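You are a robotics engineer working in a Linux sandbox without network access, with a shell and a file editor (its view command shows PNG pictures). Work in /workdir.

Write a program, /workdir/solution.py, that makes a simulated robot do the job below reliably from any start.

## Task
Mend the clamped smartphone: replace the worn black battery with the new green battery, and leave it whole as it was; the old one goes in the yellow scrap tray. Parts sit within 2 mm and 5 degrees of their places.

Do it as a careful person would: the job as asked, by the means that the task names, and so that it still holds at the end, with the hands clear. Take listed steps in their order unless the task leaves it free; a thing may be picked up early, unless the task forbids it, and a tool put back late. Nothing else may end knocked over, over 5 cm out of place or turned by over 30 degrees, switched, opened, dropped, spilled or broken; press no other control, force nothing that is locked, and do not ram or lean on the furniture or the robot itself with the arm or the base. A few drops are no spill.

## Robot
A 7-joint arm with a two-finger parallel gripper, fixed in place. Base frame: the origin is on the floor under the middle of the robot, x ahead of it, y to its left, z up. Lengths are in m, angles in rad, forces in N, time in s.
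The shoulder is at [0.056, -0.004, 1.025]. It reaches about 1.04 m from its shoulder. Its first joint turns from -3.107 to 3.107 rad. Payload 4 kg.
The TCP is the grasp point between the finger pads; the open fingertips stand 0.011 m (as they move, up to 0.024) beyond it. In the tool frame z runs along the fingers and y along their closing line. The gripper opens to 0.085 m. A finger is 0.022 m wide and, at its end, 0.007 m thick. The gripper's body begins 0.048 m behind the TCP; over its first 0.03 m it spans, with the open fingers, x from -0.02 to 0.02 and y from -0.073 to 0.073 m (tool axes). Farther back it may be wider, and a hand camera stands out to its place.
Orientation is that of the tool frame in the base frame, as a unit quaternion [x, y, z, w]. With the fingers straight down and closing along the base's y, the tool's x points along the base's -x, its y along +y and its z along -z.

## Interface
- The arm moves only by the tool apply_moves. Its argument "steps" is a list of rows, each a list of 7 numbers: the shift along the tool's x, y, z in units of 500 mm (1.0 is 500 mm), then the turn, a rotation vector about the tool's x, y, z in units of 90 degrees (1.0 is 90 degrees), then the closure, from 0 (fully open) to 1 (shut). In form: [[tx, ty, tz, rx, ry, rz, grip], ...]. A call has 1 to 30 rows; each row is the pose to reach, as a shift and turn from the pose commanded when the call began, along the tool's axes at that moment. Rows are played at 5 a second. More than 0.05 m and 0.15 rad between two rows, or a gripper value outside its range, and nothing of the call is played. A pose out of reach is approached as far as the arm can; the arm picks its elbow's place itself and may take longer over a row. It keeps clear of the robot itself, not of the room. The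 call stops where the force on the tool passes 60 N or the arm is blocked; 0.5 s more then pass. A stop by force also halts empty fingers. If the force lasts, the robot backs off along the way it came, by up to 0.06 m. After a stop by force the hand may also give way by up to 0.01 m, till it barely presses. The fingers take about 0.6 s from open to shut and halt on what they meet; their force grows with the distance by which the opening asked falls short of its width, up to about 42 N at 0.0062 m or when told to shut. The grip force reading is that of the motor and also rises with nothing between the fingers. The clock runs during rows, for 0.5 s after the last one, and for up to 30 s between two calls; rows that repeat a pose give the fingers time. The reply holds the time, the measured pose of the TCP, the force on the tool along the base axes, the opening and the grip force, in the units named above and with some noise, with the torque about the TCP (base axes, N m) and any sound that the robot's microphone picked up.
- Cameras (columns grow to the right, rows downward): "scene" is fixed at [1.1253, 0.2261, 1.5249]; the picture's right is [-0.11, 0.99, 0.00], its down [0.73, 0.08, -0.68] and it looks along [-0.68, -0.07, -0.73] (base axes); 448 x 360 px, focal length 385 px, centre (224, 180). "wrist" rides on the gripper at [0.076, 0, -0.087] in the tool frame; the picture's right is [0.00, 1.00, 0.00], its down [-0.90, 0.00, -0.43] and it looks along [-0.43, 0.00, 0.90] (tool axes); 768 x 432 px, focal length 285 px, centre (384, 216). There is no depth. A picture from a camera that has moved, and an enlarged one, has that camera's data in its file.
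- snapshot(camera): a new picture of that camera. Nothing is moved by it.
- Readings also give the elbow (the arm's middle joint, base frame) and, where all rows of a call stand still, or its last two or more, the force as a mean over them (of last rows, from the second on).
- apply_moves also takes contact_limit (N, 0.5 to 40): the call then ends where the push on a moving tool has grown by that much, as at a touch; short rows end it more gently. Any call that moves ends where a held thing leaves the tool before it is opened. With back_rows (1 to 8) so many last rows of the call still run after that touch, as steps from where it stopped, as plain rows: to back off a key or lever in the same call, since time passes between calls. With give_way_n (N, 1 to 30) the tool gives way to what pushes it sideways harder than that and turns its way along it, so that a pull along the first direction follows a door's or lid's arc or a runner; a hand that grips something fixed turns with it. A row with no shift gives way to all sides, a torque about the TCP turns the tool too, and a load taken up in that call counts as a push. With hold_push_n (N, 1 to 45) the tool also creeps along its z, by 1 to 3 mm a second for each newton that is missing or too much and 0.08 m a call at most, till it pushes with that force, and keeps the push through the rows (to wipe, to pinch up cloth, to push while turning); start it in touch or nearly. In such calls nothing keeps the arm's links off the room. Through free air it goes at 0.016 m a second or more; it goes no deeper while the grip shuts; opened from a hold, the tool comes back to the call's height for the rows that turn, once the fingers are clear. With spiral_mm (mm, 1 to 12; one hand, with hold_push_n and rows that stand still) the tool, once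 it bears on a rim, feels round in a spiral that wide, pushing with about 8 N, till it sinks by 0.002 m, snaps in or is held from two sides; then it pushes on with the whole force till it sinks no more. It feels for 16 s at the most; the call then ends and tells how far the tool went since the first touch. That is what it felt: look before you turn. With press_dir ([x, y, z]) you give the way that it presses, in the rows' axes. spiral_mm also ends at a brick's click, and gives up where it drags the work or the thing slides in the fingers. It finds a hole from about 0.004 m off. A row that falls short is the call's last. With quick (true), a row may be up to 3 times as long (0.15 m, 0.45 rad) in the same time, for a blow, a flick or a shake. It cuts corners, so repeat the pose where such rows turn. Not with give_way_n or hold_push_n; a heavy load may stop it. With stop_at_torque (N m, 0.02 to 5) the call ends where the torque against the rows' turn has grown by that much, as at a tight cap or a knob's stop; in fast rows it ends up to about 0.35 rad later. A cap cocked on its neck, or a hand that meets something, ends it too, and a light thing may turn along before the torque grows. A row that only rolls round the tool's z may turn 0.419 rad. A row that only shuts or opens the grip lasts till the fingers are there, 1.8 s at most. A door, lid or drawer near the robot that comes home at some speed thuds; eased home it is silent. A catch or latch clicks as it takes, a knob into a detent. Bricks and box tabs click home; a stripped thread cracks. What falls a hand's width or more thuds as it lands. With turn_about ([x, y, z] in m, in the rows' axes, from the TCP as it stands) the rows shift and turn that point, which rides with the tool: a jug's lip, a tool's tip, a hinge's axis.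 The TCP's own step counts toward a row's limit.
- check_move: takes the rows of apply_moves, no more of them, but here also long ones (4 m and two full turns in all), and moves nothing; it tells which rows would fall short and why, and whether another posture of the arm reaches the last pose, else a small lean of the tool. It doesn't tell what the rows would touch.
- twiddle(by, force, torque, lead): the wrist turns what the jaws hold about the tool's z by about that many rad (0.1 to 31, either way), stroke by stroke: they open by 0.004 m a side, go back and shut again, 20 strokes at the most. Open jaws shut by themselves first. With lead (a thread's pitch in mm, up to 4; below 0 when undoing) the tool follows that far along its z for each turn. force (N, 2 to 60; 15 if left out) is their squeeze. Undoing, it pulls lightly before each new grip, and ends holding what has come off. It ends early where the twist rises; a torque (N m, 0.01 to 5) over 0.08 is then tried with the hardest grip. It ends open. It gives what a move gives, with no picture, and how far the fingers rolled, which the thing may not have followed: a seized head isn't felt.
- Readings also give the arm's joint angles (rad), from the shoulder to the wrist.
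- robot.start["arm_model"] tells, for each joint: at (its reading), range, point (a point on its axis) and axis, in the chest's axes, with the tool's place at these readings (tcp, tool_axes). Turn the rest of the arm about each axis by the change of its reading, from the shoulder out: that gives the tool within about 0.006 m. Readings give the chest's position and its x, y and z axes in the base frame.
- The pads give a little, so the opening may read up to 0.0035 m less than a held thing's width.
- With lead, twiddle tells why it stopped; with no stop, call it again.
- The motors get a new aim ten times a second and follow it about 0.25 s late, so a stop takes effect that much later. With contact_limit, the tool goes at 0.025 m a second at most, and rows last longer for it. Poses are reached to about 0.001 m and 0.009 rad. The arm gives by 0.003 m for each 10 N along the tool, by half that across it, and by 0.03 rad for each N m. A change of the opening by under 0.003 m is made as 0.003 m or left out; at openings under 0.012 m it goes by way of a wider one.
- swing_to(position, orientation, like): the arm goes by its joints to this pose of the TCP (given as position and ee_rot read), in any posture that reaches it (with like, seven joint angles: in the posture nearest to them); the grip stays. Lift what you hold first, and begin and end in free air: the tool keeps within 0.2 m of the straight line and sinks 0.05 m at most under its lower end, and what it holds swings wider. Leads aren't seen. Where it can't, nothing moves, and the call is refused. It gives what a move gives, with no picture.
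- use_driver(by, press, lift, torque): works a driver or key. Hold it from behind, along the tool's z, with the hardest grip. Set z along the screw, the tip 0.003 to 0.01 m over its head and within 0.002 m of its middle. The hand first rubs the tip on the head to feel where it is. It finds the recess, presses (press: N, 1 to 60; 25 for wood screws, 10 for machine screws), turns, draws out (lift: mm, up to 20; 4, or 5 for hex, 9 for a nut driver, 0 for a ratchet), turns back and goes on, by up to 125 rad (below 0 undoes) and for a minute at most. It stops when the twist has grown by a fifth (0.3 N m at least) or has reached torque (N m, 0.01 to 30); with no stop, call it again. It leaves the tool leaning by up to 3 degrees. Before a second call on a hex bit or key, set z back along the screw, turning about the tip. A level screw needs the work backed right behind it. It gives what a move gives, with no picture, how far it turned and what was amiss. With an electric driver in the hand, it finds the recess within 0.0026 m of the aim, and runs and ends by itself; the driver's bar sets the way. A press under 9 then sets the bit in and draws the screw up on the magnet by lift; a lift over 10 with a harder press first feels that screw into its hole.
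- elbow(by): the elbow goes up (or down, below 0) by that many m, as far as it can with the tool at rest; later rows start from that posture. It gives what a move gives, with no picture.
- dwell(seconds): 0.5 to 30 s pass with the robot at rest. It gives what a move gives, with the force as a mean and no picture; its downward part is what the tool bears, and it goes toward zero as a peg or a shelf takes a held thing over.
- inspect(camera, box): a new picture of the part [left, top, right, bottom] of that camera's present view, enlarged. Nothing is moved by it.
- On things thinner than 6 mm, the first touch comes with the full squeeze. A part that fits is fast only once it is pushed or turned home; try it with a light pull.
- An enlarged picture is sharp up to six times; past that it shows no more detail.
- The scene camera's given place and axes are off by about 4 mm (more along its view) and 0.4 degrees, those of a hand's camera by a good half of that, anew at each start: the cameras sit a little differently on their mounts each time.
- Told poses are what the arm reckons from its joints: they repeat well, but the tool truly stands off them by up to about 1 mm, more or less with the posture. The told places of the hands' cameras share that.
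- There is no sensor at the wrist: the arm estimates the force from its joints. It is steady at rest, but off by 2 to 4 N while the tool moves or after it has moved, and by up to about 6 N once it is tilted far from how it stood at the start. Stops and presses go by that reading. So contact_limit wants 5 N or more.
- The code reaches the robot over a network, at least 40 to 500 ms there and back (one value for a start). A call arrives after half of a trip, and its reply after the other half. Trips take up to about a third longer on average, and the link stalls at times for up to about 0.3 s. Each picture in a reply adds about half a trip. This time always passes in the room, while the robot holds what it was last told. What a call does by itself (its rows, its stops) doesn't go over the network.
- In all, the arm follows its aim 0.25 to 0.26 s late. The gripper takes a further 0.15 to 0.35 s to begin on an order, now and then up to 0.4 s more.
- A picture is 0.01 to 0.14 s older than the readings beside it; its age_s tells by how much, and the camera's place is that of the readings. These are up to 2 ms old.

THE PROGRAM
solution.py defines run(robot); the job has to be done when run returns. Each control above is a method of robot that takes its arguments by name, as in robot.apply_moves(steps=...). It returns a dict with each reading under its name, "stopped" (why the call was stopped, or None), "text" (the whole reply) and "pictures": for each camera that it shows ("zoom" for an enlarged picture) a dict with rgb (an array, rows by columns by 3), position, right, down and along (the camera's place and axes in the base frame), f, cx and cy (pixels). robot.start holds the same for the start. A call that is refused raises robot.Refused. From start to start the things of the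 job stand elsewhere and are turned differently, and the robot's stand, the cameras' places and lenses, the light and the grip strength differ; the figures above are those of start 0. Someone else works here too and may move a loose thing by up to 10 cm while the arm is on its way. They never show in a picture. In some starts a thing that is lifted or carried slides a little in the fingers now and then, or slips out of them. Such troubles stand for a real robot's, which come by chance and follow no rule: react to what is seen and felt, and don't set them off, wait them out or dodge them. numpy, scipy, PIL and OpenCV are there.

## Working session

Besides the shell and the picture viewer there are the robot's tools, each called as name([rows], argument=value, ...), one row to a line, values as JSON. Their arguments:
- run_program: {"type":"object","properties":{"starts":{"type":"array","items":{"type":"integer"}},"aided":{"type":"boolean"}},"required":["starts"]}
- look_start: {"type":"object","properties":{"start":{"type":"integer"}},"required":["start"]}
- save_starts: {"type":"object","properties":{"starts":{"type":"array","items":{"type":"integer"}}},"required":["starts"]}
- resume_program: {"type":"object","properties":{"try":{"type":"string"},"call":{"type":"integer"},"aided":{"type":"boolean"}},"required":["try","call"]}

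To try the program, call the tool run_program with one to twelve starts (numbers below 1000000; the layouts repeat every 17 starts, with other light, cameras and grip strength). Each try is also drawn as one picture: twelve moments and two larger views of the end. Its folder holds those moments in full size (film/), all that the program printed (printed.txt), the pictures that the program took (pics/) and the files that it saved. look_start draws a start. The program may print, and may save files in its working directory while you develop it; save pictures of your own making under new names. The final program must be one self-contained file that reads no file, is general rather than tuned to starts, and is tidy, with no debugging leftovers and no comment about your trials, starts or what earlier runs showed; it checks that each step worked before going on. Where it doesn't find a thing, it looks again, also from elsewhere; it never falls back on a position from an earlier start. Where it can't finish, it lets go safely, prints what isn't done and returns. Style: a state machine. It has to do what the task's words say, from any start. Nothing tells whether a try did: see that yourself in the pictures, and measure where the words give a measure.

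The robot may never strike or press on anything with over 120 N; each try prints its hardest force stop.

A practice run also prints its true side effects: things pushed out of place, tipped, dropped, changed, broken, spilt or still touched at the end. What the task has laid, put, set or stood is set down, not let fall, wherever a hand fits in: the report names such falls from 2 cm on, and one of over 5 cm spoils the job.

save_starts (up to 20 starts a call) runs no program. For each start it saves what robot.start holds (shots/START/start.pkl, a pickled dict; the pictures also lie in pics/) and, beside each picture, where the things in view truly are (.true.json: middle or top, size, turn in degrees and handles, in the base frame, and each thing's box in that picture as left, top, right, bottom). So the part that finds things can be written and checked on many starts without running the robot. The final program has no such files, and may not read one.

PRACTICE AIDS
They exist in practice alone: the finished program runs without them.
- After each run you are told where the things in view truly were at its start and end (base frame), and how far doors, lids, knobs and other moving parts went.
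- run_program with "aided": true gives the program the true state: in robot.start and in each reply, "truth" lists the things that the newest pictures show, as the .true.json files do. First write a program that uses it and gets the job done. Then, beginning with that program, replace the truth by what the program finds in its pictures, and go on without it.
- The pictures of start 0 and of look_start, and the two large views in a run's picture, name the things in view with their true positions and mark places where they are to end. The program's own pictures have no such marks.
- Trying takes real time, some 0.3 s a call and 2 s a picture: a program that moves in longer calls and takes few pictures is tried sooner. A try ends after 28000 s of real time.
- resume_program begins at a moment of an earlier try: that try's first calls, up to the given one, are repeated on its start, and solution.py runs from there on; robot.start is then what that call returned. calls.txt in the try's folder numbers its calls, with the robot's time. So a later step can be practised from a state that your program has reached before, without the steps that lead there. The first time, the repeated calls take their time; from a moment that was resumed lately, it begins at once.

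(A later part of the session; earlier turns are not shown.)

```bash
cd /workdir; ls; ls dev runs; cat dev/base.py; echo ------; cat dev/e2.py; echo -----; cat dev/vis.py; cat dev/mont.py
```

```text
dev
pics
runs
shots
solution.py
start0
dev:
ba.py
base.py
e1.py
e2.py
lay.py
mont.py
vis.py
x0.npy

runs:
002_start1
003_start0
004_start0
005_start0
006_start0
008_start0
009_start0
010_start0
011_start0
012_start0
013_start0
import numpy as np, cv2, pickle
from scipy.spatial.transform import Rotation as Rot
from PIL import Image

def frame(yaw, pitch=0.0, roll=0.0):
    """fingers down; camera side (tool x) points along yaw"""
    c, s = np.cos(yaw), np.sin(yaw)
    R = np.array([[c, s, 0], [s, -c, 0], [0, 0, -1.0]])
    return R @ Rot.from_rotvec([0, pitch, 0]).as_matrix() @ Rot.from_rotvec([roll, 0, 0]).as_matrix()

class Arm:
    def __init__(s, robot, grip=0.0):
        s.r = robot; s.last = robot.start; s.grip = grip
        s.sync()
    def sync(s):
        s.p = np.array(s.last['position'], float); s.R = Rot.from_quat(s.last['ee_rot']).as_matrix()
    @property
    def pos(s): return np.array(s.last['position'], float)
    @property
    def rot(s): return Rot.from_quat(s.last['ee_rot']).as_matrix()
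    def row(s, p, R, g):
        t = s.R.T @ (p - s.p) / 0.5
        w = Rot.from_matrix(s.R.T @ R).as_rotvec() / (np.pi / 2)
        return [*map(float, t), *map(float, w), float(g)]
    def go(s, p=None, R=None, g=None, step=0.04, astep=0.13, hold=0, tag='', **kw):
        p = s.p.copy() if p is None else np.array(p, float)
        R = s.R.copy() if R is None else R
        if g is not None: s.grip = g
        w = Rot.from_matrix(s.R.T @ R).as_rotvec()
        n = max(1, int(np.ceil(max(np.linalg.norm(p - s.p) / step, np.linalg.norm(w) / astep))))
        p0, R0 = s.p.copy(), s.R.copy()
        poses = [(p0 + (p - p0) * k / n, R0 @ Rot.from_rotvec(w * k / n).as_matrix()) for k in range(1, n + 1)]
        poses += [poses[-1]] * hold
        ch = min(30, max(1, int(1.5 / max(1e-6, np.linalg.norm(w) / n))))
        while poses:
            part, poses = poses[:ch], poses[ch:]
            s.last = s.r.apply_moves(steps=[s.row(a, b, s.grip) for a, b in part], **kw)
            if s.last['stopped'] or 'out of reach' in s.last['text']:
                s.sync(); break
            s.p, s.R = part[-1]
        s.show(tag)
        return s.last
    def exact(s, p, R=None, tag='', tol=0.00025, n=4, **kw):
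        R = s.R.copy() if R is None else R
        s.go(p, R, tag=None, **kw)
        log = []
        for k in range(n + 1):
            e = p - s.pos; w = Rot.from_matrix(R @ s.rot.T).as_rotvec()
            log.append((np.round(np.array([e @ U, e @ V, e[2]]) * 1000, 1).tolist(), round(np.linalg.norm(w) * 1000)))
            if k == n or (np.abs(e).max() < tol and np.linalg.norm(w) < 0.005): break
            s.go(s.p + e, Rot.from_rotvec(w).as_matrix() @ s.R, tag=None)
        print('  exact', log); s.show(tag)
    def show(s, tag=''):
        if tag is None: return
        l = s.last
        extra = [x[:60] for x in l['text'].split('\n') if not x.startswith(('time_s','position','ee_rot','contact_force','wrist_torque','width','gripper_force','joint','elbow','chest','mean force'))]
        d = s.pos - C; e = s.pos - s.p; F = np.array(l['contact_force'])
        uv = lambda d, k=1000: np.round(np.array([d @ U, d @ V, d[2]]) * k, 1).tolist()
        print(tag, l['time_s'], uv(d), 'err', uv(e), 'F', uv(F, 1), 'w', l['width'], 'gf', l['gripper_force'], *extra)

def project(pic, P):
    d = np.asarray(P, float) - pic['position']
    z = d @ pic['along']
    return np.stack([pic['cx'] + pic['f'] * (d @ pic['right']) / z, pic['cy'] + pic['f'] * (d @ pic['down']) / z], -1)

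def zoom(robot, pic, P, half, cam='wrist'):
    u, v = project(pic, P)
    H, W = pic['rgb'].shape[:2]
    hw, hh = half, half * H / W
    u = np.clip(u, hw, W - hw); v = np.clip(v, hh, H - hh)
    return robot.inspect(camera=cam, box=[int(u - hw), int(v - hh), int(u + hw), int(v + hh)])['pictures']['zoom']
U = np.array([np.sqrt(.5), -np.sqrt(.5), 0]); V = np.array([np.sqrt(.5), np.sqrt(.5), 0]); Z = np.array([0, 0, 1.0])

C = U*0.01 + V*0.585
def P(u, v, z): return C + U*u + V*v + Z*z
R0 = frame(np.radians(135)); R1 = frame(np.radians(45))
def tip(w):
    return 0.0102 + 0.05715 * (np.sqrt(1 - (-0.087 + w / 2 / 0.05715) ** 2) - 0.755)
def gw(w): return float(np.clip(1 - w / 0.085, 0, 1))
def snap(robot, cam='wrist', keys=()):
    r = robot.snapshot(camera=cam)
    tr(r, keys)
    return r['pictures'][cam]
def tr(r, keys):
    for t in r.get('truth', []):
        if any(k in t['name'] for k in keys) and 'tilt' in t:
            d = np.array(t['centre']) - C
            print('    TRUE', t['name'], np.round(np.array([d@U, d@V, d[2]])*1000, 1), t['yaw']+45, t['tilt'], t['foot_top_z'])
np.set_printoptions(suppress=True)
def level(a, z, tol=0.0003):
    for k in range(6):
        e = z - a.pos[2]
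        if abs(e) < tol: break
        a.go(np.r_[a.p[:2], a.p[2] + e*0.8], tag=None)
def put(a, robot, u, v, R, w, z, clear=0.01):
    a.go(P(u,v,a.p[2]), R, tag=None)
    a.go(P(u,v,z+0.008), tag=None)
    a.go(a.p - Z*0.014, step=0.002, contact_limit=5, tag='set')
    a.go(g=gw(w+clear), tag=None)
    a.go(P(u,v,0.83), tag=None)
def press(a, u, v, ztop, key, w=0.0, n=6):
    a.go(P(u,v,ztop+tip(w)+0.008), g=gw(w), hold=2, tag=None)
    a.go(a.p - Z*0.014, step=0.002, contact_limit=5, tag='  ptouch')
    for k in range(n):
        a.go(a.p - Z*0.003, step=0.001, tag='  press')
        if 'click' in a.last['text']: break
    a.go(P(u,v,ztop+tip(w)+0.015), tag=None)
    snap(a.r, keys=(key,))
------
def insert(a, robot, u, v, z, w, key, clear):
    a.go(P(u,v,a.p[2]), R0, tag=None)
    a.go(P(u,v,z+0.008), tag='hover')
    snap(robot, keys=(key,))
    a.go(a.p - Z*0.012, step=0.001, contact_limit=6, tag='insert')
    snap(robot, keys=(key,))
    a.go(g=gw(w+clear), tag='open')
    snap(robot, keys=(key,))
    a.go(a.p+Z*0.02, tag=None)
def run(robot):
    a = Arm(robot, 1)
    a.go(P(0,0,0.83), R0, tag=None)
    a.go(P(-0.1225,0.0007,0.83), g=gw(0.033), tag=None)
    a.go(P(-0.1225,0.0007,0.795), tag=None)
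    a.go(a.p - Z*0.014, step=0.002, contact_limit=5, tag='touch')
    level(a, a.pos[2]+0.0017)
    a.go(g=gw(0.022), tag='shut'); a.go(g=gw(0.017), tag='shut')
    a.go(P(-0.122,0,0.83), tag=None)
    insert(a, robot, -0.0234, 0.0005, 0.8143, 0.024, 'conn', 0.007)
    press(a, -0.0206, 0, 0.793, 'conn', n=8)
    a.go(P(0,0,0.84), tag=None)
    a.go(P(-0.2619,-0.0358,0.84), R1, g=gw(0.066), tag=None)
    a.go(P(-0.2619,-0.0358,0.7853), tag=None)
    a.go(g=gw(0.049), tag='shut')
    a.go(a.p+Z*0.045, tag=None)
    insert(a, robot, 0.0295, 0.0001, 0.8072, 0.056, 'coil', 0.008)
    press(a, 0.05, 0, 0.794, 'coil', n=8)
    a.go(P(0,0,0.84), tag=None)
    a.go(P(-0.1802,-0.0105,0.84), R1, g=gw(0.046), tag=None)
    a.go(P(-0.1802,-0.0105,0.7952), tag=None)
    a.go(g=gw(0.027), tag='shut')
    a.go(a.p+Z*0.045, tag=None)
    insert(a, robot, -0.0002, 0.0001, 0.8193, 0.036, 'cover', 0.008)
    press(a, 0.0, 0, 0.807, 'cover', n=8)
    a.go(P(0,0,0.88), tag=None)
-----
import json, numpy as np, cv2
from PIL import Image
from scipy.spatial.transform import Rotation as Rot
U = np.array([np.sqrt(.5), -np.sqrt(.5), 0]); V = np.array([np.sqrt(.5), np.sqrt(.5), 0]); Z = np.array([0, 0, 1.0])
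def load(p):
    d = json.load(open(p.replace('.png', '.json')))
    for k in ('position','right','down','along'): d[k] = np.array(d[k])
    d['rgb'] = np.array(Image.open(p).convert('RGB'))
    return d
def project(pic, P):
    d = np.asarray(P, float) - pic['position']
    z = d @ pic['along']
    return np.stack([pic['cx'] + pic['f'] * (d @ pic['right']) / z, pic['cy'] + pic['f'] * (d @ pic['down']) / z], -1)
def fix(pic, x):
    p = dict(pic); R = np.stack([pic['right'], pic['down'], pic['along']], 1)
    p['position'] = pic['position'] + R @ x[:3]
    R = R @ Rot.from_rotvec(x[3:]).as_matrix()
    p['right'], p['down'], p['along'] = R.T
    return p
def ortho(pic, C, ur, vr, z, res=0.0002, grid=0.01):
    us = np.arange(ur[0], ur[1], res); vs = np.arange(vr[1], vr[0], -res)
    P = C + us[None,:,None]*U + vs[:,None,None]*V + z*Z
    m = (project(pic, P) - 0.5).astype(np.float32)
    im = cv2.remap(pic['rgb'], m[...,0], m[...,1], cv2.INTER_CUBIC)
    if grid:
        o = im.copy()
        for u in np.arange(np.ceil(ur[0]/grid)*grid, ur[1], grid):
            x = int(round((u-ur[0])/res)); cv2.line(o,(x,0),(x,im.shape[0]),(255,255,0),1); cv2.putText(im,str(int(round(u*1000))),(x+2,10),0,0.35,(255,255,0))
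        for v in np.arange(np.ceil(vr[0]/grid)*grid, vr[1], grid):
            y = int(round((vr[1]-v)/res)); cv2.line(o,(0,y),(im.shape[1],y),(255,255,0),1); cv2.putText(im,str(int(round(v*1000))),(2,y-2),0,0.35,(255,255,0))
        im = cv2.addWeighted(im,0.75,o,0.25,0)
    return im
import sys
from PIL import Image, ImageDraw
out, cols, *files = sys.argv[1:]
cols=int(cols)
ims=[Image.open(f).convert('RGB') for f in files]
w=max(i.width for i in ims); h=max(i.height for i in ims)
W=Image.new('RGB',(w*cols,h*((len(ims)+cols-1)//cols)))
for k,(i,f) in enumerate(zip(ims,files)):
    ImageDraw.Draw(i).text((3,3),'/'.join(f.split('/')[-3:]).replace('/pics',''),fill=(255,255,0))
    W.paste(i,((k%cols)*w,(k//cols)*h))
W.save(out)
```

resume_program(try="runs/013_start0", call=102, aided=true)

```text
start 0: the program ran to its end; ended at 229 s after 88 calls; force stops 0; side effects: none; picture: runs/014_start0/film.png
truly, at the start (base frame, m): new green battery middle [0.533, 0.32, 0.771], turned -47.0 degrees; phone back cover middle [0.421, 0.407, 0.797], turned -45.0 degrees; yellow scrap tray top [0.594, 0.211, 0.766], turned -45.0 degrees; scrap tray middle [0.594, 0.211, 0.772], turned -45.0 degrees; phone leaflet middle [0.767, 0.063, 0.829], turned -45.0 degrees
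truly, at the end (base frame, m): new green battery middle [0.533, 0.32, 0.771], turned -47.0 degrees; phone back cover middle [0.421, 0.407, 0.797], turned -45.0 degrees; yellow scrap tray top [0.594, 0.211, 0.766], turned -45.0 degrees; white phone middle [0.421, 0.647, 0.764], turned 45.0 degrees; scrap tray middle [0.594, 0.211, 0.772], turned -45.0 degrees; tester charge key middle [0.657, 0.571, 0.786], slid to -0.0 (shut 0.0, open 0.001); battery tester switch middle [0.684, 0.542, 0.786], turned to -14.0 degrees (shut -14.0, open 14.0); charger lead middle [0.431, 0.762, 0.762]; battery tester middle [0.718, 0.654, 0.799], turned -45.0 degrees; tester contact lid middle [0.729, 0.665, 0.834], turned to -0.0 degrees (shut 0.0, open 105.0)
truly, parts that move: battery tester switch turns from -14 (shut) to 14 (open) degrees: -14 at the start, -14 to -14 on the way, -14 at the end; tester contact lid turns from 0 (shut) to 105 (open) degrees: -0 at the start, -0 to -0 on the way, -0 at the end; UV lamp drawer slides from 0 (shut) to 165 (open) mm: 0 at the start, 0 to 0 on the way, 0 at the end; tester charge key slides from 0 (shut) to 1 (open) mm: -0 at the start, -0 to -0 on the way, -0 at the end
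  ptouch 180.1 [50.2, -0.1, 819.2] err [0.0, 0.0, 0.0] F [-0.4, -1.2, -0.5] w 0.0 gf 32.1 stopped in row 7: the force on the tool changed by as much a
  press 181.5 [50.3, 0.3, 819.0] err [0.1, 0.4, 2.8] F [-0.1, -2.3, 4.1] w 0.0 gf 32.1
  press 182.9 [50.3, 0.3, 818.7] err [0.1, 0.4, 5.5] F [0.6, -3.0, 8.8] w 0.0 gf 31.6
  press 184.3 [50.6, 0.1, 818.5] err [0.4, 0.2, 8.3] F [1.0, -4.2, 12.2] w 0.0 gf 31.8
  press 185.7 [50.6, 0.1, 818.2] err [0.4, 0.2, 11.0] F [1.1, -6.0, 17.7] w 0.0 gf 31.4
  press 187.1 [50.4, -0.4, 817.7] err [0.1, -0.3, 13.5] F [0.4, -9.2, 23.2] w 0.0 gf 31.3 heard: snap
  press 188.5 [50.4, -0.4, 817.7] err [0.1, -0.3, 16.5] F [0.6, -11.0, 28.3] w 0.0 gf 32.4
  press 190.0 [50.4, -0.4, 817.7] err [0.1, -0.3, 19.5] F [0.5, -12.2, 32.0] w 0.0 gf 31.8
  press 191.4 [50.4, -0.4, 817.6] err [0.1, -0.3, 22.4] F [0.8, -14.1, 37.0] w 0.0 gf 31.9
    TRUE charging coil plate [ 28.9  -0.2 793. ] 0.0 0 [0.791, 0.794]
shut 200.0 [-180.4, -11.1, 795.4] err [-0.2, -0.6, 0.2] F [0.1, -3.4, -0.1] w 0.0352 gf 40.6
hover 206.0 [-0.2, -0.2, 827.3] err [-0.0, -0.3, 0.0] F [0.6, -1.8, -2.0] w 0.0352 gf 41.4
    TRUE phone back cover [ -0.8  -0.2 804. ] 0.0 1 [0.793, 0.816]
insert 209.2 [-0.2, -0.3, 820.9] err [0.0, 0.0, 0.0] F [-0.1, -2.8, -0.7] w 0.0352 gf 41.0 stopped in row 12: the force on the tool changed by as much 
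    TRUE phone back cover [ -0.8  -0.2 798. ] 0.0 0 [0.787, 0.809]
open 210.6 [-0.2, -0.3, 820.8] err [0.0, 0.0, -0.1] F [-0.3, -3.0, -1.7] w 0.0442 gf 0.0
    TRUE phone back cover [ -0.8  -0.2 798. ] 0.0 0 [0.787, 0.808]
  ptouch 215.8 [0.5, -0.1, 832.3] err [0.0, 0.0, 0.0] F [-0.1, -1.1, -0.6] w 0.0 gf 33.2 stopped in row 7: the force on the tool changed by as much a
  press 217.3 [0.4, 0.3, 832.1] err [-0.1, 0.4, 2.8] F [0.1, -2.1, 4.0] w 0.0 gf 31.7
  press 218.8 [0.3, 0.2, 832.0] err [-0.1, 0.3, 5.7] F [1.1, -2.9, 9.1] w 0.0 gf 31.8
  press 220.2 [0.3, 0.3, 831.9] err [-0.2, 0.4, 8.6] F [1.5, -4.6, 14.0] w 0.0 gf 31.6
  press 221.6 [0.5, -0.0, 830.8] err [0.1, 0.1, 10.5] F [2.3, -6.1, 17.7] w 0.0 gf 31.8 heard: snap
  press 223.0 [0.5, -0.1, 830.8] err [0.0, 0.0, 13.5] F [2.5, -7.7, 22.7] w 0.0 gf 31.6
  press 224.4 [0.5, -0.1, 830.8] err [0.0, 0.0, 16.5] F [2.7, -9.5, 27.8] w 0.0 gf 31.7
  press 225.8 [0.5, -0.1, 830.8] err [0.0, 0.0, 19.5] F [2.9, -11.2, 32.9] w 0.0 gf 32.3
  press 227.2 [0.5, -0.0, 830.8] err [0.1, 0.1, 22.5] F [2.5, -14.3, 38.6] w 0.0 gf 32.0
    TRUE phone back cover [ -0.1   0.5 797. ] 0.0 0 [0.786, 0.807]
```

```bash
cd /workdir; cat runs/014_start0/printed.txt | cut -c1-200; echo; grep -n "heard" runs/0*/printed.txt | cut -c1-200; cat runs/013_start0/printed.txt | cut -c1-200 | tail -60
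```

```text
touch 124.5 [-122.6, 0.8, 784.9] err [0.0, 0.0, 0.0] F [-1.6, -1.6, 1.1] w 0.0326 gf 0.1 stopped in row 8: the force on the tool changed by as much a
shut 131.4 [-122.6, 0.7, 786.1] err [-0.0, -0.1, -0.2] F [-2.3, -1.3, -0.3] w 0.024 gf 19.8
shut 132.4 [-122.6, 0.7, 786.1] err [-0.0, -0.1, -0.2] F [-2.2, -1.2, -0.3] w 0.024 gf 40.3
hover 135.7 [-23.2, 0.6, 822.3] err [0.2, 0.1, 0.0] F [-1.6, -2.0, -1.2] w 0.024 gf 40.3
    TRUE battery connector [-19.9   0.5 801. ] 0.0 0 [0.798, 0.803]
insert 139.3 [-23.2, -0.0, 814.0] err [0.0, 0.0, 0.0] F [-1.8, -1.0, -0.1] w 0.024 gf 40.3 stopped in row 13: the force on the tool changed by as much 
    TRUE battery connector [-20.6  -0.2 792. ] 0.0 0 [0.79, 0.794]
open 140.7 [-23.2, -0.0, 814.0] err [0.0, 0.0, 0.0] F [-1.6, -0.6, -0.5] w 0.0307 gf 0.1
    TRUE battery connector [-20.6  -0.2 792. ] 0.0 0 [0.79, 0.794]
  ptouch 145.0 [-20.2, 0.9, 817.3] err [0.0, 0.0, 0.0] F [-0.8, -1.6, -2.1] w 0.0 gf 34.3 heard: snap stopped in row 8: the force on the tool changed by as much a
  press 146.4 [-20.3, 1.2, 816.9] err [-0.1, 0.3, 2.6] F [0.6, -0.8, 1.1] w 0.0 gf 31.6
  press 147.8 [-20.4, 1.1, 816.8] err [-0.2, 0.2, 5.5] F [1.1, -2.5, 6.4] w 0.0 gf 31.9
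  press 149.3 [-20.5, 0.7, 816.6] err [-0.4, -0.2, 8.3] F [1.3, -4.5, 11.3] w 0.0 gf 32.1
  press 150.7 [-20.5, 0.8, 816.5] err [-0.3, -0.1, 11.2] F [1.1, -7.3, 17.0] w 0.0 gf 31.9
  press 152.1 [-20.5, 0.8, 816.5] err [-0.3, -0.1, 14.2] F [1.4, -9.2, 22.2] w 0.0 gf 32.2
  press 153.5 [-20.5, 0.8, 816.4] err [-0.3, -0.1, 17.1] F [1.6, -11.0, 27.2] w 0.0 gf 31.9
  press 154.9 [-20.5, 0.7, 816.3] err [-0.4, -0.2, 20.0] F [2.1, -12.8, 32.3] w 0.0 gf 32.0
  press 156.3 [-20.5, 0.7, 816.3] err [-0.4, -0.2, 23.0] F [2.5, -14.6, 37.6] w 0.0 gf 32.1
    TRUE battery connector [-20.6  -0.2 791. ] 0.0 0 [0.789, 0.793]
shut 164.8 [-262.3, -36.4, 785.1] err [-0.4, -0.6, -0.2] F [-1.0, -1.1, 0.1] w 0.056 gf 40.4
hover 170.7 [29.2, -0.4, 815.5] err [-0.3, -0.5, 0.3] F [-0.1, 0.2, -1.5] w 0.056 gf 41.3
    TRUE charging coil plate [ 28.2  -0.9 801. ] 0.0 1 [0.799, 0.803]
insert 174.1 [29.4, 0.1, 808.6] err [0.0, 0.0, 0.0] F [0.8, -0.9, -0.2] w 0.056 gf 41.0 stopped in row 13: the force on the tool changed by as much 
    TRUE charging coil plate [ 28.9  -0.2 794. ] 0.0 1 [0.792, 0.796]
open 175.3 [28.8, -0.4, 808.6] err [-0.6, -0.6, 0.0] F [0.8, -0.4, -1.2] w 0.0643 gf 0.1
    TRUE charging coil plate [ 28.9  -0.2 794. ] 0.0 0 [0.792, 0.795]
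  ptouch 180.1 [50.2, -0.1, 819.2] err [0.0, 0.0, 0.0] F [-0.4, -1.2, -0.5] w 0.0 gf 32.1 stopped in row 7: the force on the tool changed by as much a
  press 181.5 [50.3, 0.3, 819.0] err [0.1, 0.4, 2.8] F [-0.1, -2.3, 4.1] w 0.0 gf 32.1
  press 182.9 [50.3, 0.3, 818.7] err [0.1, 0.4, 5.5] F [0.6, -3.0, 8.8] w 0.0 gf 31.6
  press 184.3 [50.6, 0.1, 818.5] err [0.4, 0.2, 8.3] F [1.0, -4.2, 12.2] w 0.0 gf 31.8
  press 185.7 [50.6, 0.1, 818.2] err [0.4, 0.2, 11.0] F [1.1, -6.0, 17.7] w 0.0 gf 31.4
  press 187.1 [50.4, -0.4, 817.7] err [0.1, -0.3, 13.5] F [0.4, -9.2, 23.2] w 0.0 gf 31.3 heard: snap
  press 188.5 [50.4, -0.4, 817.7] err [0.1, -0.3, 16.5] F [0.6, -11.0, 28.3] w 0.0 gf 32.4
  press 190.0 [50.4, -0.4, 817.7] err [0.1, -0.3, 19.5] F [0.5, -12.2, 32.0] w 0.0 gf 31.8
  press 191.4 [50.4, -0.4, 817.6] err [0.1, -0.3, 22.4] F [0.8, -14.1, 37.0] w 0.0 gf 31.9
    TRUE charging coil plate [ 28.9  -0.2 793. ] 0.0 0 [0.791, 0.794]
shut 200.0 [-180.4, -11.1, 795.4] err [-0.2, -0.6, 0.2] F [0.1, -3.4, -0.1] w 0.0352 gf 40.6
hover 206.0 [-0.2, -0.2, 827.3] err [-0.0, -0.3, 0.0] F [0.6, -1.8, -2.0] w 0.0352 gf 41.4
    TRUE phone back cover [ -0.8  -0.2 804. ] 0.0 1 [0.793, 0.816]
insert 209.2 [-0.2, -0.3, 820.9] err [0.0, 0.0, 0.0] F [-0.1, -2.8, -0.7] w 0.0352 gf 41.0 stopped in row 12: the force on the tool changed by as much 
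    TRUE phone back cover [ -0.8  -0.2 798. ] 0.0 0 [0.787, 0.809]
open 210.6 [-0.2, -0.3, 820.8] err [0.0, 0.0, -0.1] F [-0.3, -3.0, -1.7] w 0.0442 gf 0.0
    TRUE phone back cover [ -0.8  -0.2 798. ] 0.0 0 [0.787, 0.808]
  ptouch 215.8 [0.5, -0.1, 832.3] err [0.0, 0.0, 0.0] F [-0.1, -1.1, -0.6] w 0.0 gf 33.2 stopped in row 7: the force on the tool changed by as much a
  press 217.3 [0.4, 0.3, 832.1] err [-0.1, 0.4, 2.8] F [0.1, -2.1, 4.0] w 0.0 gf 31.7
  press 218.8 [0.3, 0.2, 832.0] err [-0.1, 0.3, 5.7] F [1.1, -2.9, 9.1] w 0.0 gf 31.8
  press 220.2 [0.3, 0.3, 831.9] err [-0.2, 0.4, 8.6] F [1.5, -4.6, 14.0] w 0.0 gf 31.6
  press 221.6 [0.5, -0.0, 830.8] err [0.1, 0.1, 10.5] F [2.3, -6.1, 17.7] w 0.0 gf 31.8 heard: snap
  press 223.0 [0.5, -0.1, 830.8] err [0.0, 0.0, 13.5] F [2.5, -7.7, 22.7] w 0.0 gf 31.6
  press 224.4 [0.5, -0.1, 830.8] err [0.0, 0.0, 16.5] F [2.7, -9.5, 27.8] w 0.0 gf 31.7
  press 225.8 [0.5, -0.1, 830.8] err [0.0, 0.0, 19.5] F [2.9, -11.2, 32.9] w 0.0 gf 32.3
  press 227.2 [0.5, -0.0, 830.8] err [0.1, 0.1, 22.5] F [2.5, -14.3, 38.6] w 0.0 gf 32.0
    TRUE phone back cover [ -0.1   0.5 797. ] 0.0 0 [0.786, 0.807]

runs/005_start0/printed.txt:11:pull t 10.8 p [0.4212, 0.4067, 0.8257] err [ 0.2 -0.3  0.2] F [0.8, -0.7, 0.4] T [0.0, 0.18, 0.04] w 0.0352 gf 41.5 ['mean force: [0.39, -0.66, 0.85]', 'heard: pop']
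runs/006_start0/printed.txt:19:pull t 18.9 p [0.4208, 0.4061, 0.8239] err [ 0.1 -0.5 -1.6] F [-1.5, 1.1, -0.6] T [-0.08, -0.11, 0.04] w 0.0352 gf 42.0 ['heard: pop']
runs/006_start0/printed.txt:74:pull t 55.1 p [0.4414, 0.3858, 0.8175] err [ 0.2 -0.3 -1.2] F [-1.9, -0.4, 0.3] T [-0.02, -0.07, 0.02] w 0.056 gf 41.8 ['heard: pop']
runs/006_start0/printed.txt:179:pull t 116.9 p [0.4329, 0.3945, 0.8156] err [ 0.2 -0.1  0.2] F [-0.9, 1.2, -0.8] T [-0.09, -0.16, -0.16] w 0.0442 gf 42.0 ['heard: pop']
runs/008_start0/printed.txt:6:pull 14.5 [-0.2, -0.6, 834.5] err [0.5, -0.3, -0.1] F [0.6, -1.2, -1.1] w 0.0352 gf 41.8 heard: pop
runs/008_start0/printed.txt:17:pull 43.5 [29.5, 0.1, 823.0] err [0.1, 0.7, 0.6] F [0.7, -2.7, -2.2] w 0.056 gf 41.5 heard: pop
runs/008_start0/printed.txt:48:pull 107.6 [17.2, -0.1, 823.1] err [0.1, 0.7, -1.0] F [0.1, 0.1, -1.4] w 0.0442 gf 42.1 heard: pop
runs/011_start0/printed.txt:7:pull 78.4 [-22.9, 1.0, 817.8] err [0.6, 0.3, 0.2] F [0.1, -0.9, 0.0] w 0.024 gf 25.8 heard: pop
runs/014_start0/printed.txt:10:  ptouch 145.0 [-20.2, 0.9, 817.3] err [0.0, 0.0, 0.0] F [-0.8, -1.6, -2.1] w 0.0 gf 34.3 heard: snap stopped in row 8: the force on the tool changed by as much a
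runs/014_start0/printed.txt:32:  press 187.1 [50.4, -0.4, 817.7] err [0.1, -0.3, 13.5] F [0.4, -9.2, 23.2] w 0.0 gf 31.3 heard: snap
runs/014_start0/printed.txt:48:  press 221.6 [0.5, -0.0, 830.8] err [0.1, 0.1, 10.5] F [2.3, -6.1, 17.7] w 0.0 gf 31.8 heard: snap
== battery 0 0.001
touch 182.0 [16.9, 0.6, 806.3] err [0.0, 0.0, 0.0] F [0.1, -0.5, 1.1] w 0.0528 gf 0.5 stopped in row 9: the force on the tool changed by as much a
shut 184.7 [16.9, -0.3, 808.0] err [0.0, -0.8, 0.7] F [-0.4, -3.2, 2.6] w 0.0442 gf 40.4
pull 187.1 [16.9, 0.8, 823.2] err [-0.1, 0.2, -0.1] F [0.1, -0.8, -0.7] w 0.0442 gf 40.6
hover 187.9 [16.8, 0.7, 815.4] err [-0.1, -0.0, -0.6] F [-0.3, -0.8, -0.1] w 0.0442 gf 40.6
insert 190.8 [17.1, 0.6, 809.5] err [0.0, 0.0, 0.0] F [-0.7, -0.6, 0.9] w 0.0442 gf 41.1 stopped in row 11: the force on the tool changed by as much 
    TRUE worn black battery [ 16.9   0.5 790. ] 0.0 0 [0.787, 0.792]
  ptouch 197.2 [16.9, -0.0, 815.9] err [0.0, 0.0, 0.0] F [-0.5, -1.2, 0.0] w 0.0 gf 32.2 stopped in row 7: the force on the tool changed by as much a
  press 198.6 [16.9, 0.1, 815.9] err [-0.1, 0.1, 3.0] F [-0.4, -2.8, 5.2] w 0.0 gf 32.0
  press 200.0 [16.8, -0.0, 814.9] err [-0.1, -0.0, 5.0] F [-0.4, -4.2, 8.2] w 0.0 gf 31.9
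  press 201.4 [16.9, 0.1, 814.6] err [-0.1, 0.1, 7.7] F [-0.0, -5.8, 13.2] w 0.0 gf 32.1
  press 202.8 [16.9, 0.1, 814.6] err [-0.1, 0.1, 10.7] F [0.3, -7.6, 18.6] w 0.0 gf 32.3
  press 204.2 [16.9, 0.1, 814.5] err [-0.1, 0.1, 13.6] F [0.4, -9.5, 23.7] w 0.0 gf 31.9
  press 205.6 [16.9, 0.1, 814.5] err [-0.1, 0.1, 16.6] F [0.6, -11.2, 29.0] w 0.0 gf 32.0
    TRUE worn black battery [ 16.9   0.5 788. ] 0.0 0 [0.786, 0.791]
== battery 0.002 0
touch 210.2 [17.3, 0.5, 806.4] err [0.3, 0.5, 2.4] F [-1.3, -1.3, 1.8] w 0.0528 gf 1.1
shut 215.2 [17.1, -0.2, 808.3] err [0.1, -0.2, 0.3] F [-2.1, -0.4, -1.5] w 0.0442 gf 40.6
pull 217.6 [16.4, 0.3, 824.1] err [-0.6, 0.3, 0.1] F [-1.8, 0.6, -2.0] w 0.0442 gf 40.6
hover 218.4 [19.1, -0.4, 816.3] err [0.1, -0.2, 0.0] F [-1.1, -0.3, -2.5] w 0.0442 gf 40.9
insert 220.6 [19.0, -0.2, 813.2] err [0.0, 0.0, 0.0] F [-1.1, -1.4, -0.9] w 0.0442 gf 40.7 stopped in row 8: the force on the tool changed by as much a
    TRUE worn black battery [ 19.   -0.2 791. ] 0.0 4 [0.786, 0.796]
  ptouch 225.9 [16.9, 0.3, 818.1] err [0.0, 0.0, 0.0] F [-2.1, -0.5, -0.1] w 0.0 gf 30.9 stopped in row 6: the force on the tool changed by as much a
  press 227.3 [17.0, 0.3, 817.1] err [0.1, 0.1, 2.0] F [-2.0, -1.4, 4.1] w 0.0 gf 31.8
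  press 228.7 [16.9, 0.7, 815.7] err [-0.0, 0.4, 3.6] F [-1.7, -1.8, 6.9] w 0.0 gf 31.8
  press 230.1 [16.9, 0.8, 814.8] err [-0.1, 0.5, 5.7] F [-1.1, -2.2, 10.1] w 0.0 gf 31.6
  press 231.5 [16.9, 0.7, 814.7] err [-0.0, 0.4, 8.6] F [-1.4, -3.3, 15.4] w 0.0 gf 31.8
  press 232.9 [16.9, 0.7, 814.7] err [-0.0, 0.4, 11.6] F [-0.4, -6.2, 21.0] w 0.0 gf 32.2
  press 234.3 [16.9, 0.7, 814.6] err [-0.0, 0.4, 14.5] F [-0.2, -7.8, 26.0] w 0.0 gf 31.8
    TRUE worn black battery [ 16.9   0.5 788. ] 0.0 0 [0.786, 0.791]
== battery 0 0.002
touch 239.2 [17.5, 0.3, 806.4] err [0.0, 0.0, 0.0] F [-1.8, -0.9, 0.6] w 0.0518 gf 0.3 stopped in row 9: the force on the tool changed by as much a
shut 241.9 [17.2, -0.2, 808.2] err [-0.3, -0.4, 0.8] F [-1.7, -1.6, 2.6] w 0.0442 gf 41.0
pull 244.3 [17.4, -0.0, 823.5] err [-0.1, -0.3, 0.1] F [-1.8, -1.9, -1.1] w 0.0442 gf 40.8
hover 245.1 [17.0, 1.5, 816.3] err [-0.2, -0.4, 0.1] F [-1.6, -0.4, -0.2] w 0.0442 gf 40.5
insert 248.0 [16.9, 2.0, 810.4] err [0.0, 0.0, 0.0] F [-2.0, -0.7, 0.9] w 0.0442 gf 40.6 stopped in row 11: the force on the tool changed by as much 
    TRUE worn black battery [ 16.2   2.6 790. ] 0.0 3 [0.786, 0.794]
  ptouch 253.7 [16.9, -0.8, 816.1] err [0.0, 0.0, 0.0] F [-0.3, 0.3, 0.0] w 0.0 gf 33.2 stopped in row 7: the force on the tool changed by as much a
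  press 255.2 [16.7, -0.6, 816.0] err [-0.1, 0.1, 2.9] F [-0.1, -1.1, 4.6] w 0.0 gf 33.5
  press 256.6 [16.8, -0.7, 815.9] err [-0.1, 0.1, 5.8] F [0.3, -2.8, 9.8] w 0.0 gf 33.6
  press 258.0 [16.7, -0.5, 815.9] err [-0.1, 0.3, 8.8] F [-0.1, -3.8, 14.4] w 0.0 gf 34.1
  press 259.4 [16.7, -0.5, 815.9] err [-0.1, 0.3, 11.8] F [0.2, -6.4, 20.2] w 0.0 gf 33.5
  press 260.8 [16.7, -0.5, 815.8] err [-0.1, 0.3, 14.7] F [0.5, -8.3, 25.6] w 0.0 gf 33.4
  press 262.2 [16.7, -0.6, 815.8] err [-0.2, 0.2, 17.7] F [0.8, -10.2, 30.6] w 0.0 gf 33.8
    TRUE worn black battery [ 16.2   2.6 790. ] 0.0 3 [0.786, 0.794]
== battery -0.002 0
touch 267.0 [17.1, 0.6, 806.4] err [0.0, 0.0, 0.0] F [0.4, -2.5, 0.8] w 0.0525 gf 0.0 stopped in row 9: the force on the tool changed by as much a
shut 269.1 [17.0, 1.5, 808.3] err [-0.1, 0.9, 0.9] F [-0.6, -0.2, 0.6] w 0.0442 gf 41.0
pull 271.5 [16.9, 0.1, 823.5] err [-0.2, -0.5, 0.1] F [-0.7, -1.7, -0.9] w 0.0442 gf 40.2
hover 272.3 [15.4, 0.7, 815.8] err [0.4, -0.8, -0.5] F [-0.4, -1.7, -0.5] w 0.0442 gf 41.0
insert 275.4 [15.7, 1.3, 810.1] err [0.0, 0.0, 0.0] F [-0.2, -0.6, -0.7] w 0.0442 gf 40.5 stopped in row 12: the force on the tool changed by as much 
    TRUE worn black battery [ 15.5   0.5 790. ] -1.0 2 [0.786, 0.794]
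  ptouch 281.2 [16.6, -0.4, 816.3] err [0.0, 0.0, 0.0] F [-0.8, -0.5, 2.2] w 0.0 gf 34.4 stopped in row 7: the force on the tool changed by as much a
  press 282.6 [16.6, -0.2, 816.2] err [0.0, 0.1, 2.9] F [-0.4, -1.8, 7.1] w 0.0 gf 31.8
  press 284.0 [16.7, -0.3, 816.2] err [0.1, 0.1, 5.9] F [-0.1, -3.7, 12.3] w 0.0 gf 32.2
  press 285.4 [16.7, -0.3, 816.1] err [0.1, 0.1, 8.8] F [0.1, -5.5, 17.5] w 0.0 gf 32.0
  press 286.8 [16.7, -0.3, 816.1] err [0.1, 0.1, 11.8] F [0.5, -7.4, 22.8] w 0.0 gf 31.7
  press 288.2 [16.7, -0.3, 816.0] err [0.1, 0.1, 14.7] F [1.0, -9.2, 27.8] w 0.0 gf 32.5
  press 289.6 [16.7, -0.4, 816.0] err [0.1, 0.0, 17.7] F [1.3, -11.2, 33.1] w 0.0 gf 32.4
    TRUE worn black battery [ 15.5   0.5 790. ] -1.0 2 [0.786, 0.794]
```

View /workdir/runs/014_start0/film.png

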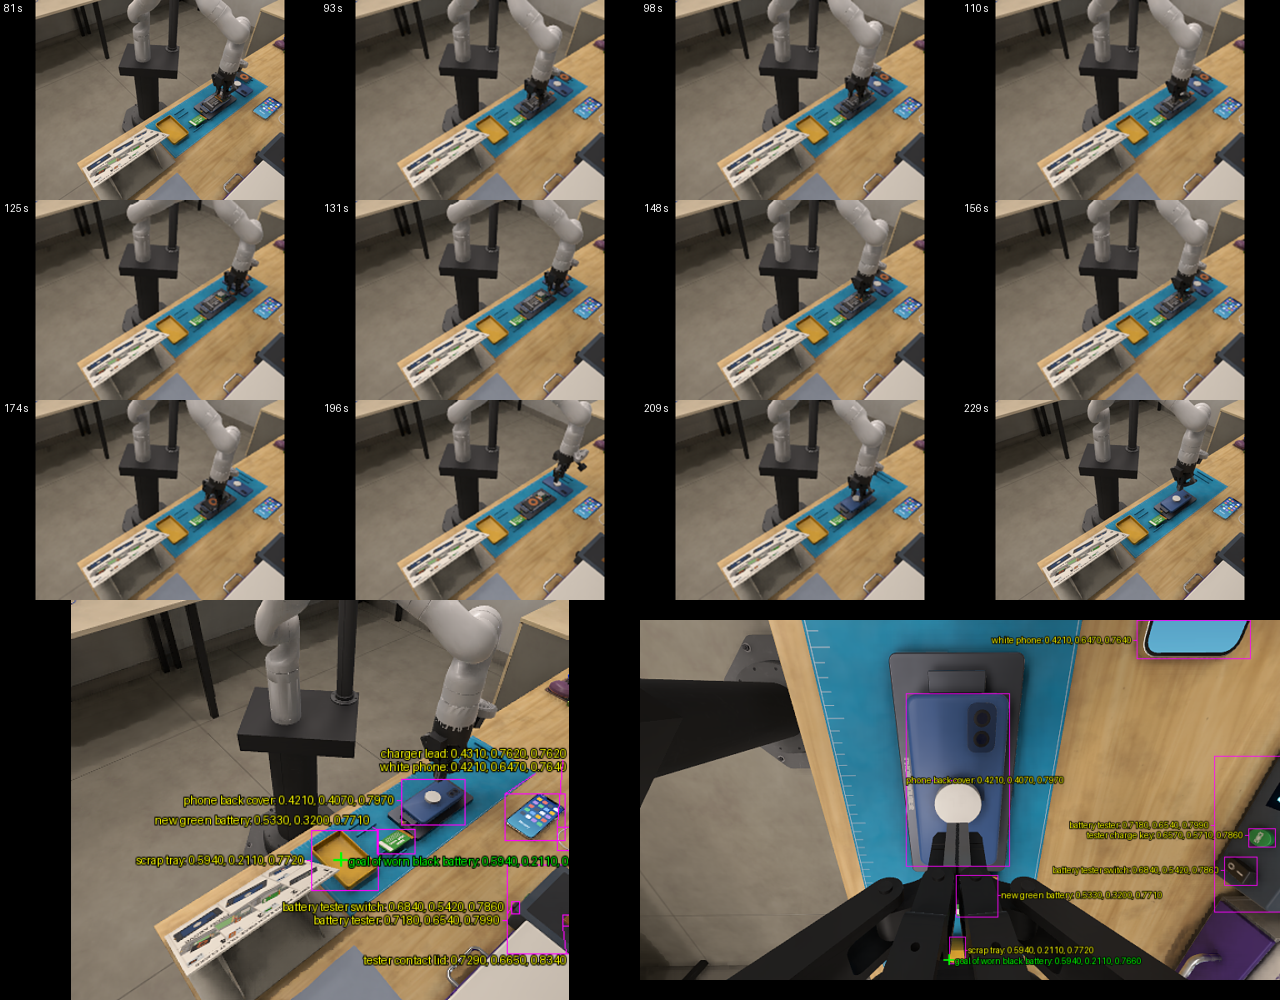

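```bash
cd /workdir; ls runs/005_start0/pics runs/006_start0/pics runs/008_start0/pics | grep png | tr '\n' ' '; cat runs/008_start0/pics/*zoom.json | head -c 600; ls shots/0 shots/0/pics; cat shots/0/pics/*wrist.true.json | head -c 1500
```

```text
000_scene.png 000_wrist.png 005_wrist.png 007_wrist.png 018_wrist.png 020_wrist.png 022_wrist.png 027_wrist.png 029_wrist.png 031_wrist.png 032_zoom.png 036_wrist.png 037_zoom.png 040_wrist.png 041_zoom.png 000_scene.png 000_wrist.png 002_wrist.png 005_wrist.png 007_wrist.png 012_wrist.png 014_wrist.png 021_wrist.png 028_wrist.png 031_wrist.png 034_wrist.png 035_zoom.png 039_wrist.png 040_zoom.png 042_wrist.png 043_zoom.png 049_wrist.png 052_wrist.png 059_wrist.png 066_wrist.png 068_wrist.png 072_wrist.png 073_zoom.png 076_wrist.png 078_zoom.png 080_wrist.png 081_zoom.png 087_wrist.png 089_wrist.png 096_wrist.png 102_wrist.png 104_wrist.png 107_wrist.png 108_zoom.png 111_wrist.png 112_zoom.png 115_wrist.png 116_zoom.png 122_wrist.png 124_wrist.png 131_wrist.png 138_wrist.png 140_wrist.png 143_wrist.png 145_zoom.png 148_wrist.png 149_zoom.png 152_wrist.png 153_zoom.png 000_scene.png 000_wrist.png 012_wrist.png 013_zoom.png 039_wrist.png 040_zoom.png 059_wrist.png 060_zoom.png 061_zoom.png 065_wrist.png 066_zoom.png 067_zoom.png 080_wrist.png 081_zoom.png 093_wrist.png 094_zoom.png 098_wrist.png 099_zoom.png 111_wrist.png 112_zoom.png 127_wrist.png 128_zoom.png 129_zoom.png 133_wrist.png 134_zoom.png 135_zoom.png 138_wrist.png {"position": [0.3677, 0.4606, 0.9063], "right": [0.7061, 0.7081, -0.0069], "down": [0.6413, -0.6352, 0.4303], "along": [0.3003, -0.3082, -0.9026], "f": 575.8, "cx": 386.0, "cy": 119.1, "age_s": 0.041}{"position": [0.3887, 0.4397, 0.8943], "right": [0.709, 0.7052, -0.0026], "down": [0.6376, -0.6394, 0.4297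], "along": [0.3013, -0.3063, -0.903], "f": 575.8, "cx": 386.0, "cy": 119.1, "age_s": 0.04}{"position": [0.3813, 0.4451, 0.9112], "right": [0.7094, 0.7048, 0.0065], "down": [0.6353, -0.6434, 0.427], "along": [0.3051, -0.2988, -0.9042], "f": 1711.4, "cx": 384.0, "cy": 522.0, "age_s": 0.04}{"posshots/0:
pics
start.pkl

shots/0/pics:
000_scene.json
000_scene.png
000_scene.true.json
000_wrist.json
000_wrist.png
000_wrist.true.json
{"time_s": 0.0, "things": [{"name": "new green battery", "centre": [0.533, 0.32, 0.771], "size": [0.072, 0.044, 0.005], "yaw": -47.0, "tilt": 17, "foot_top_z": [0.762, 0.78], "box": [547, 159, 606, 209]}, {"name": "phone back cover", "centre": [0.421, 0.407, 0.797], "size": [0.147, 0.072, 0.021], "yaw": -45.0, "tilt": 0, "foot_top_z": [0.786, 0.807], "box": [608, 49, 739, 165]}, {"name": "yellow scrap tray", "top": [0.594, 0.211, 0.766], "size": [0.076, 0.116], "yaw": -45.0}, {"name": "scrap tray", "centre": [0.594, 0.211, 0.772], "size": [0.085, 0.125, 0.02], "yaw": -45.0, "tilt": 0, "foot_top_z": [0.762, 0.782], "box": [459, 179, 544, 258]}, {"name": "phone leaflet", "centre": [0.767, 0.063, 0.829], "size": [0.29, 0.199, 0.138], "yaw": -45.0, "tilt": 0, "foot_top_z": [0.76, 0.898], "box": [323, 218, 495, 412]}]}
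```

```bash
cd /workdir; python dev/mont.py /tmp/m1.png 2 runs/006_start0/pics/{002_wrist,005_wrist,031_wrist,035_zoom,072_wrist,073_zoom}.png; python dev/mont.py /tmp/m2.png 2 runs/008_start0/pics/{012_wrist,013_zoom,039_wrist,040_zoom,111_wrist,112_zoom}.png; python dev/mont.py /tmp/m3.png 2 runs/006_start0/pics/{107_wrist,108_zoom,143_wrist,145_zoom,148_wrist,149_zoom}.png
```

```text
(no output)
```

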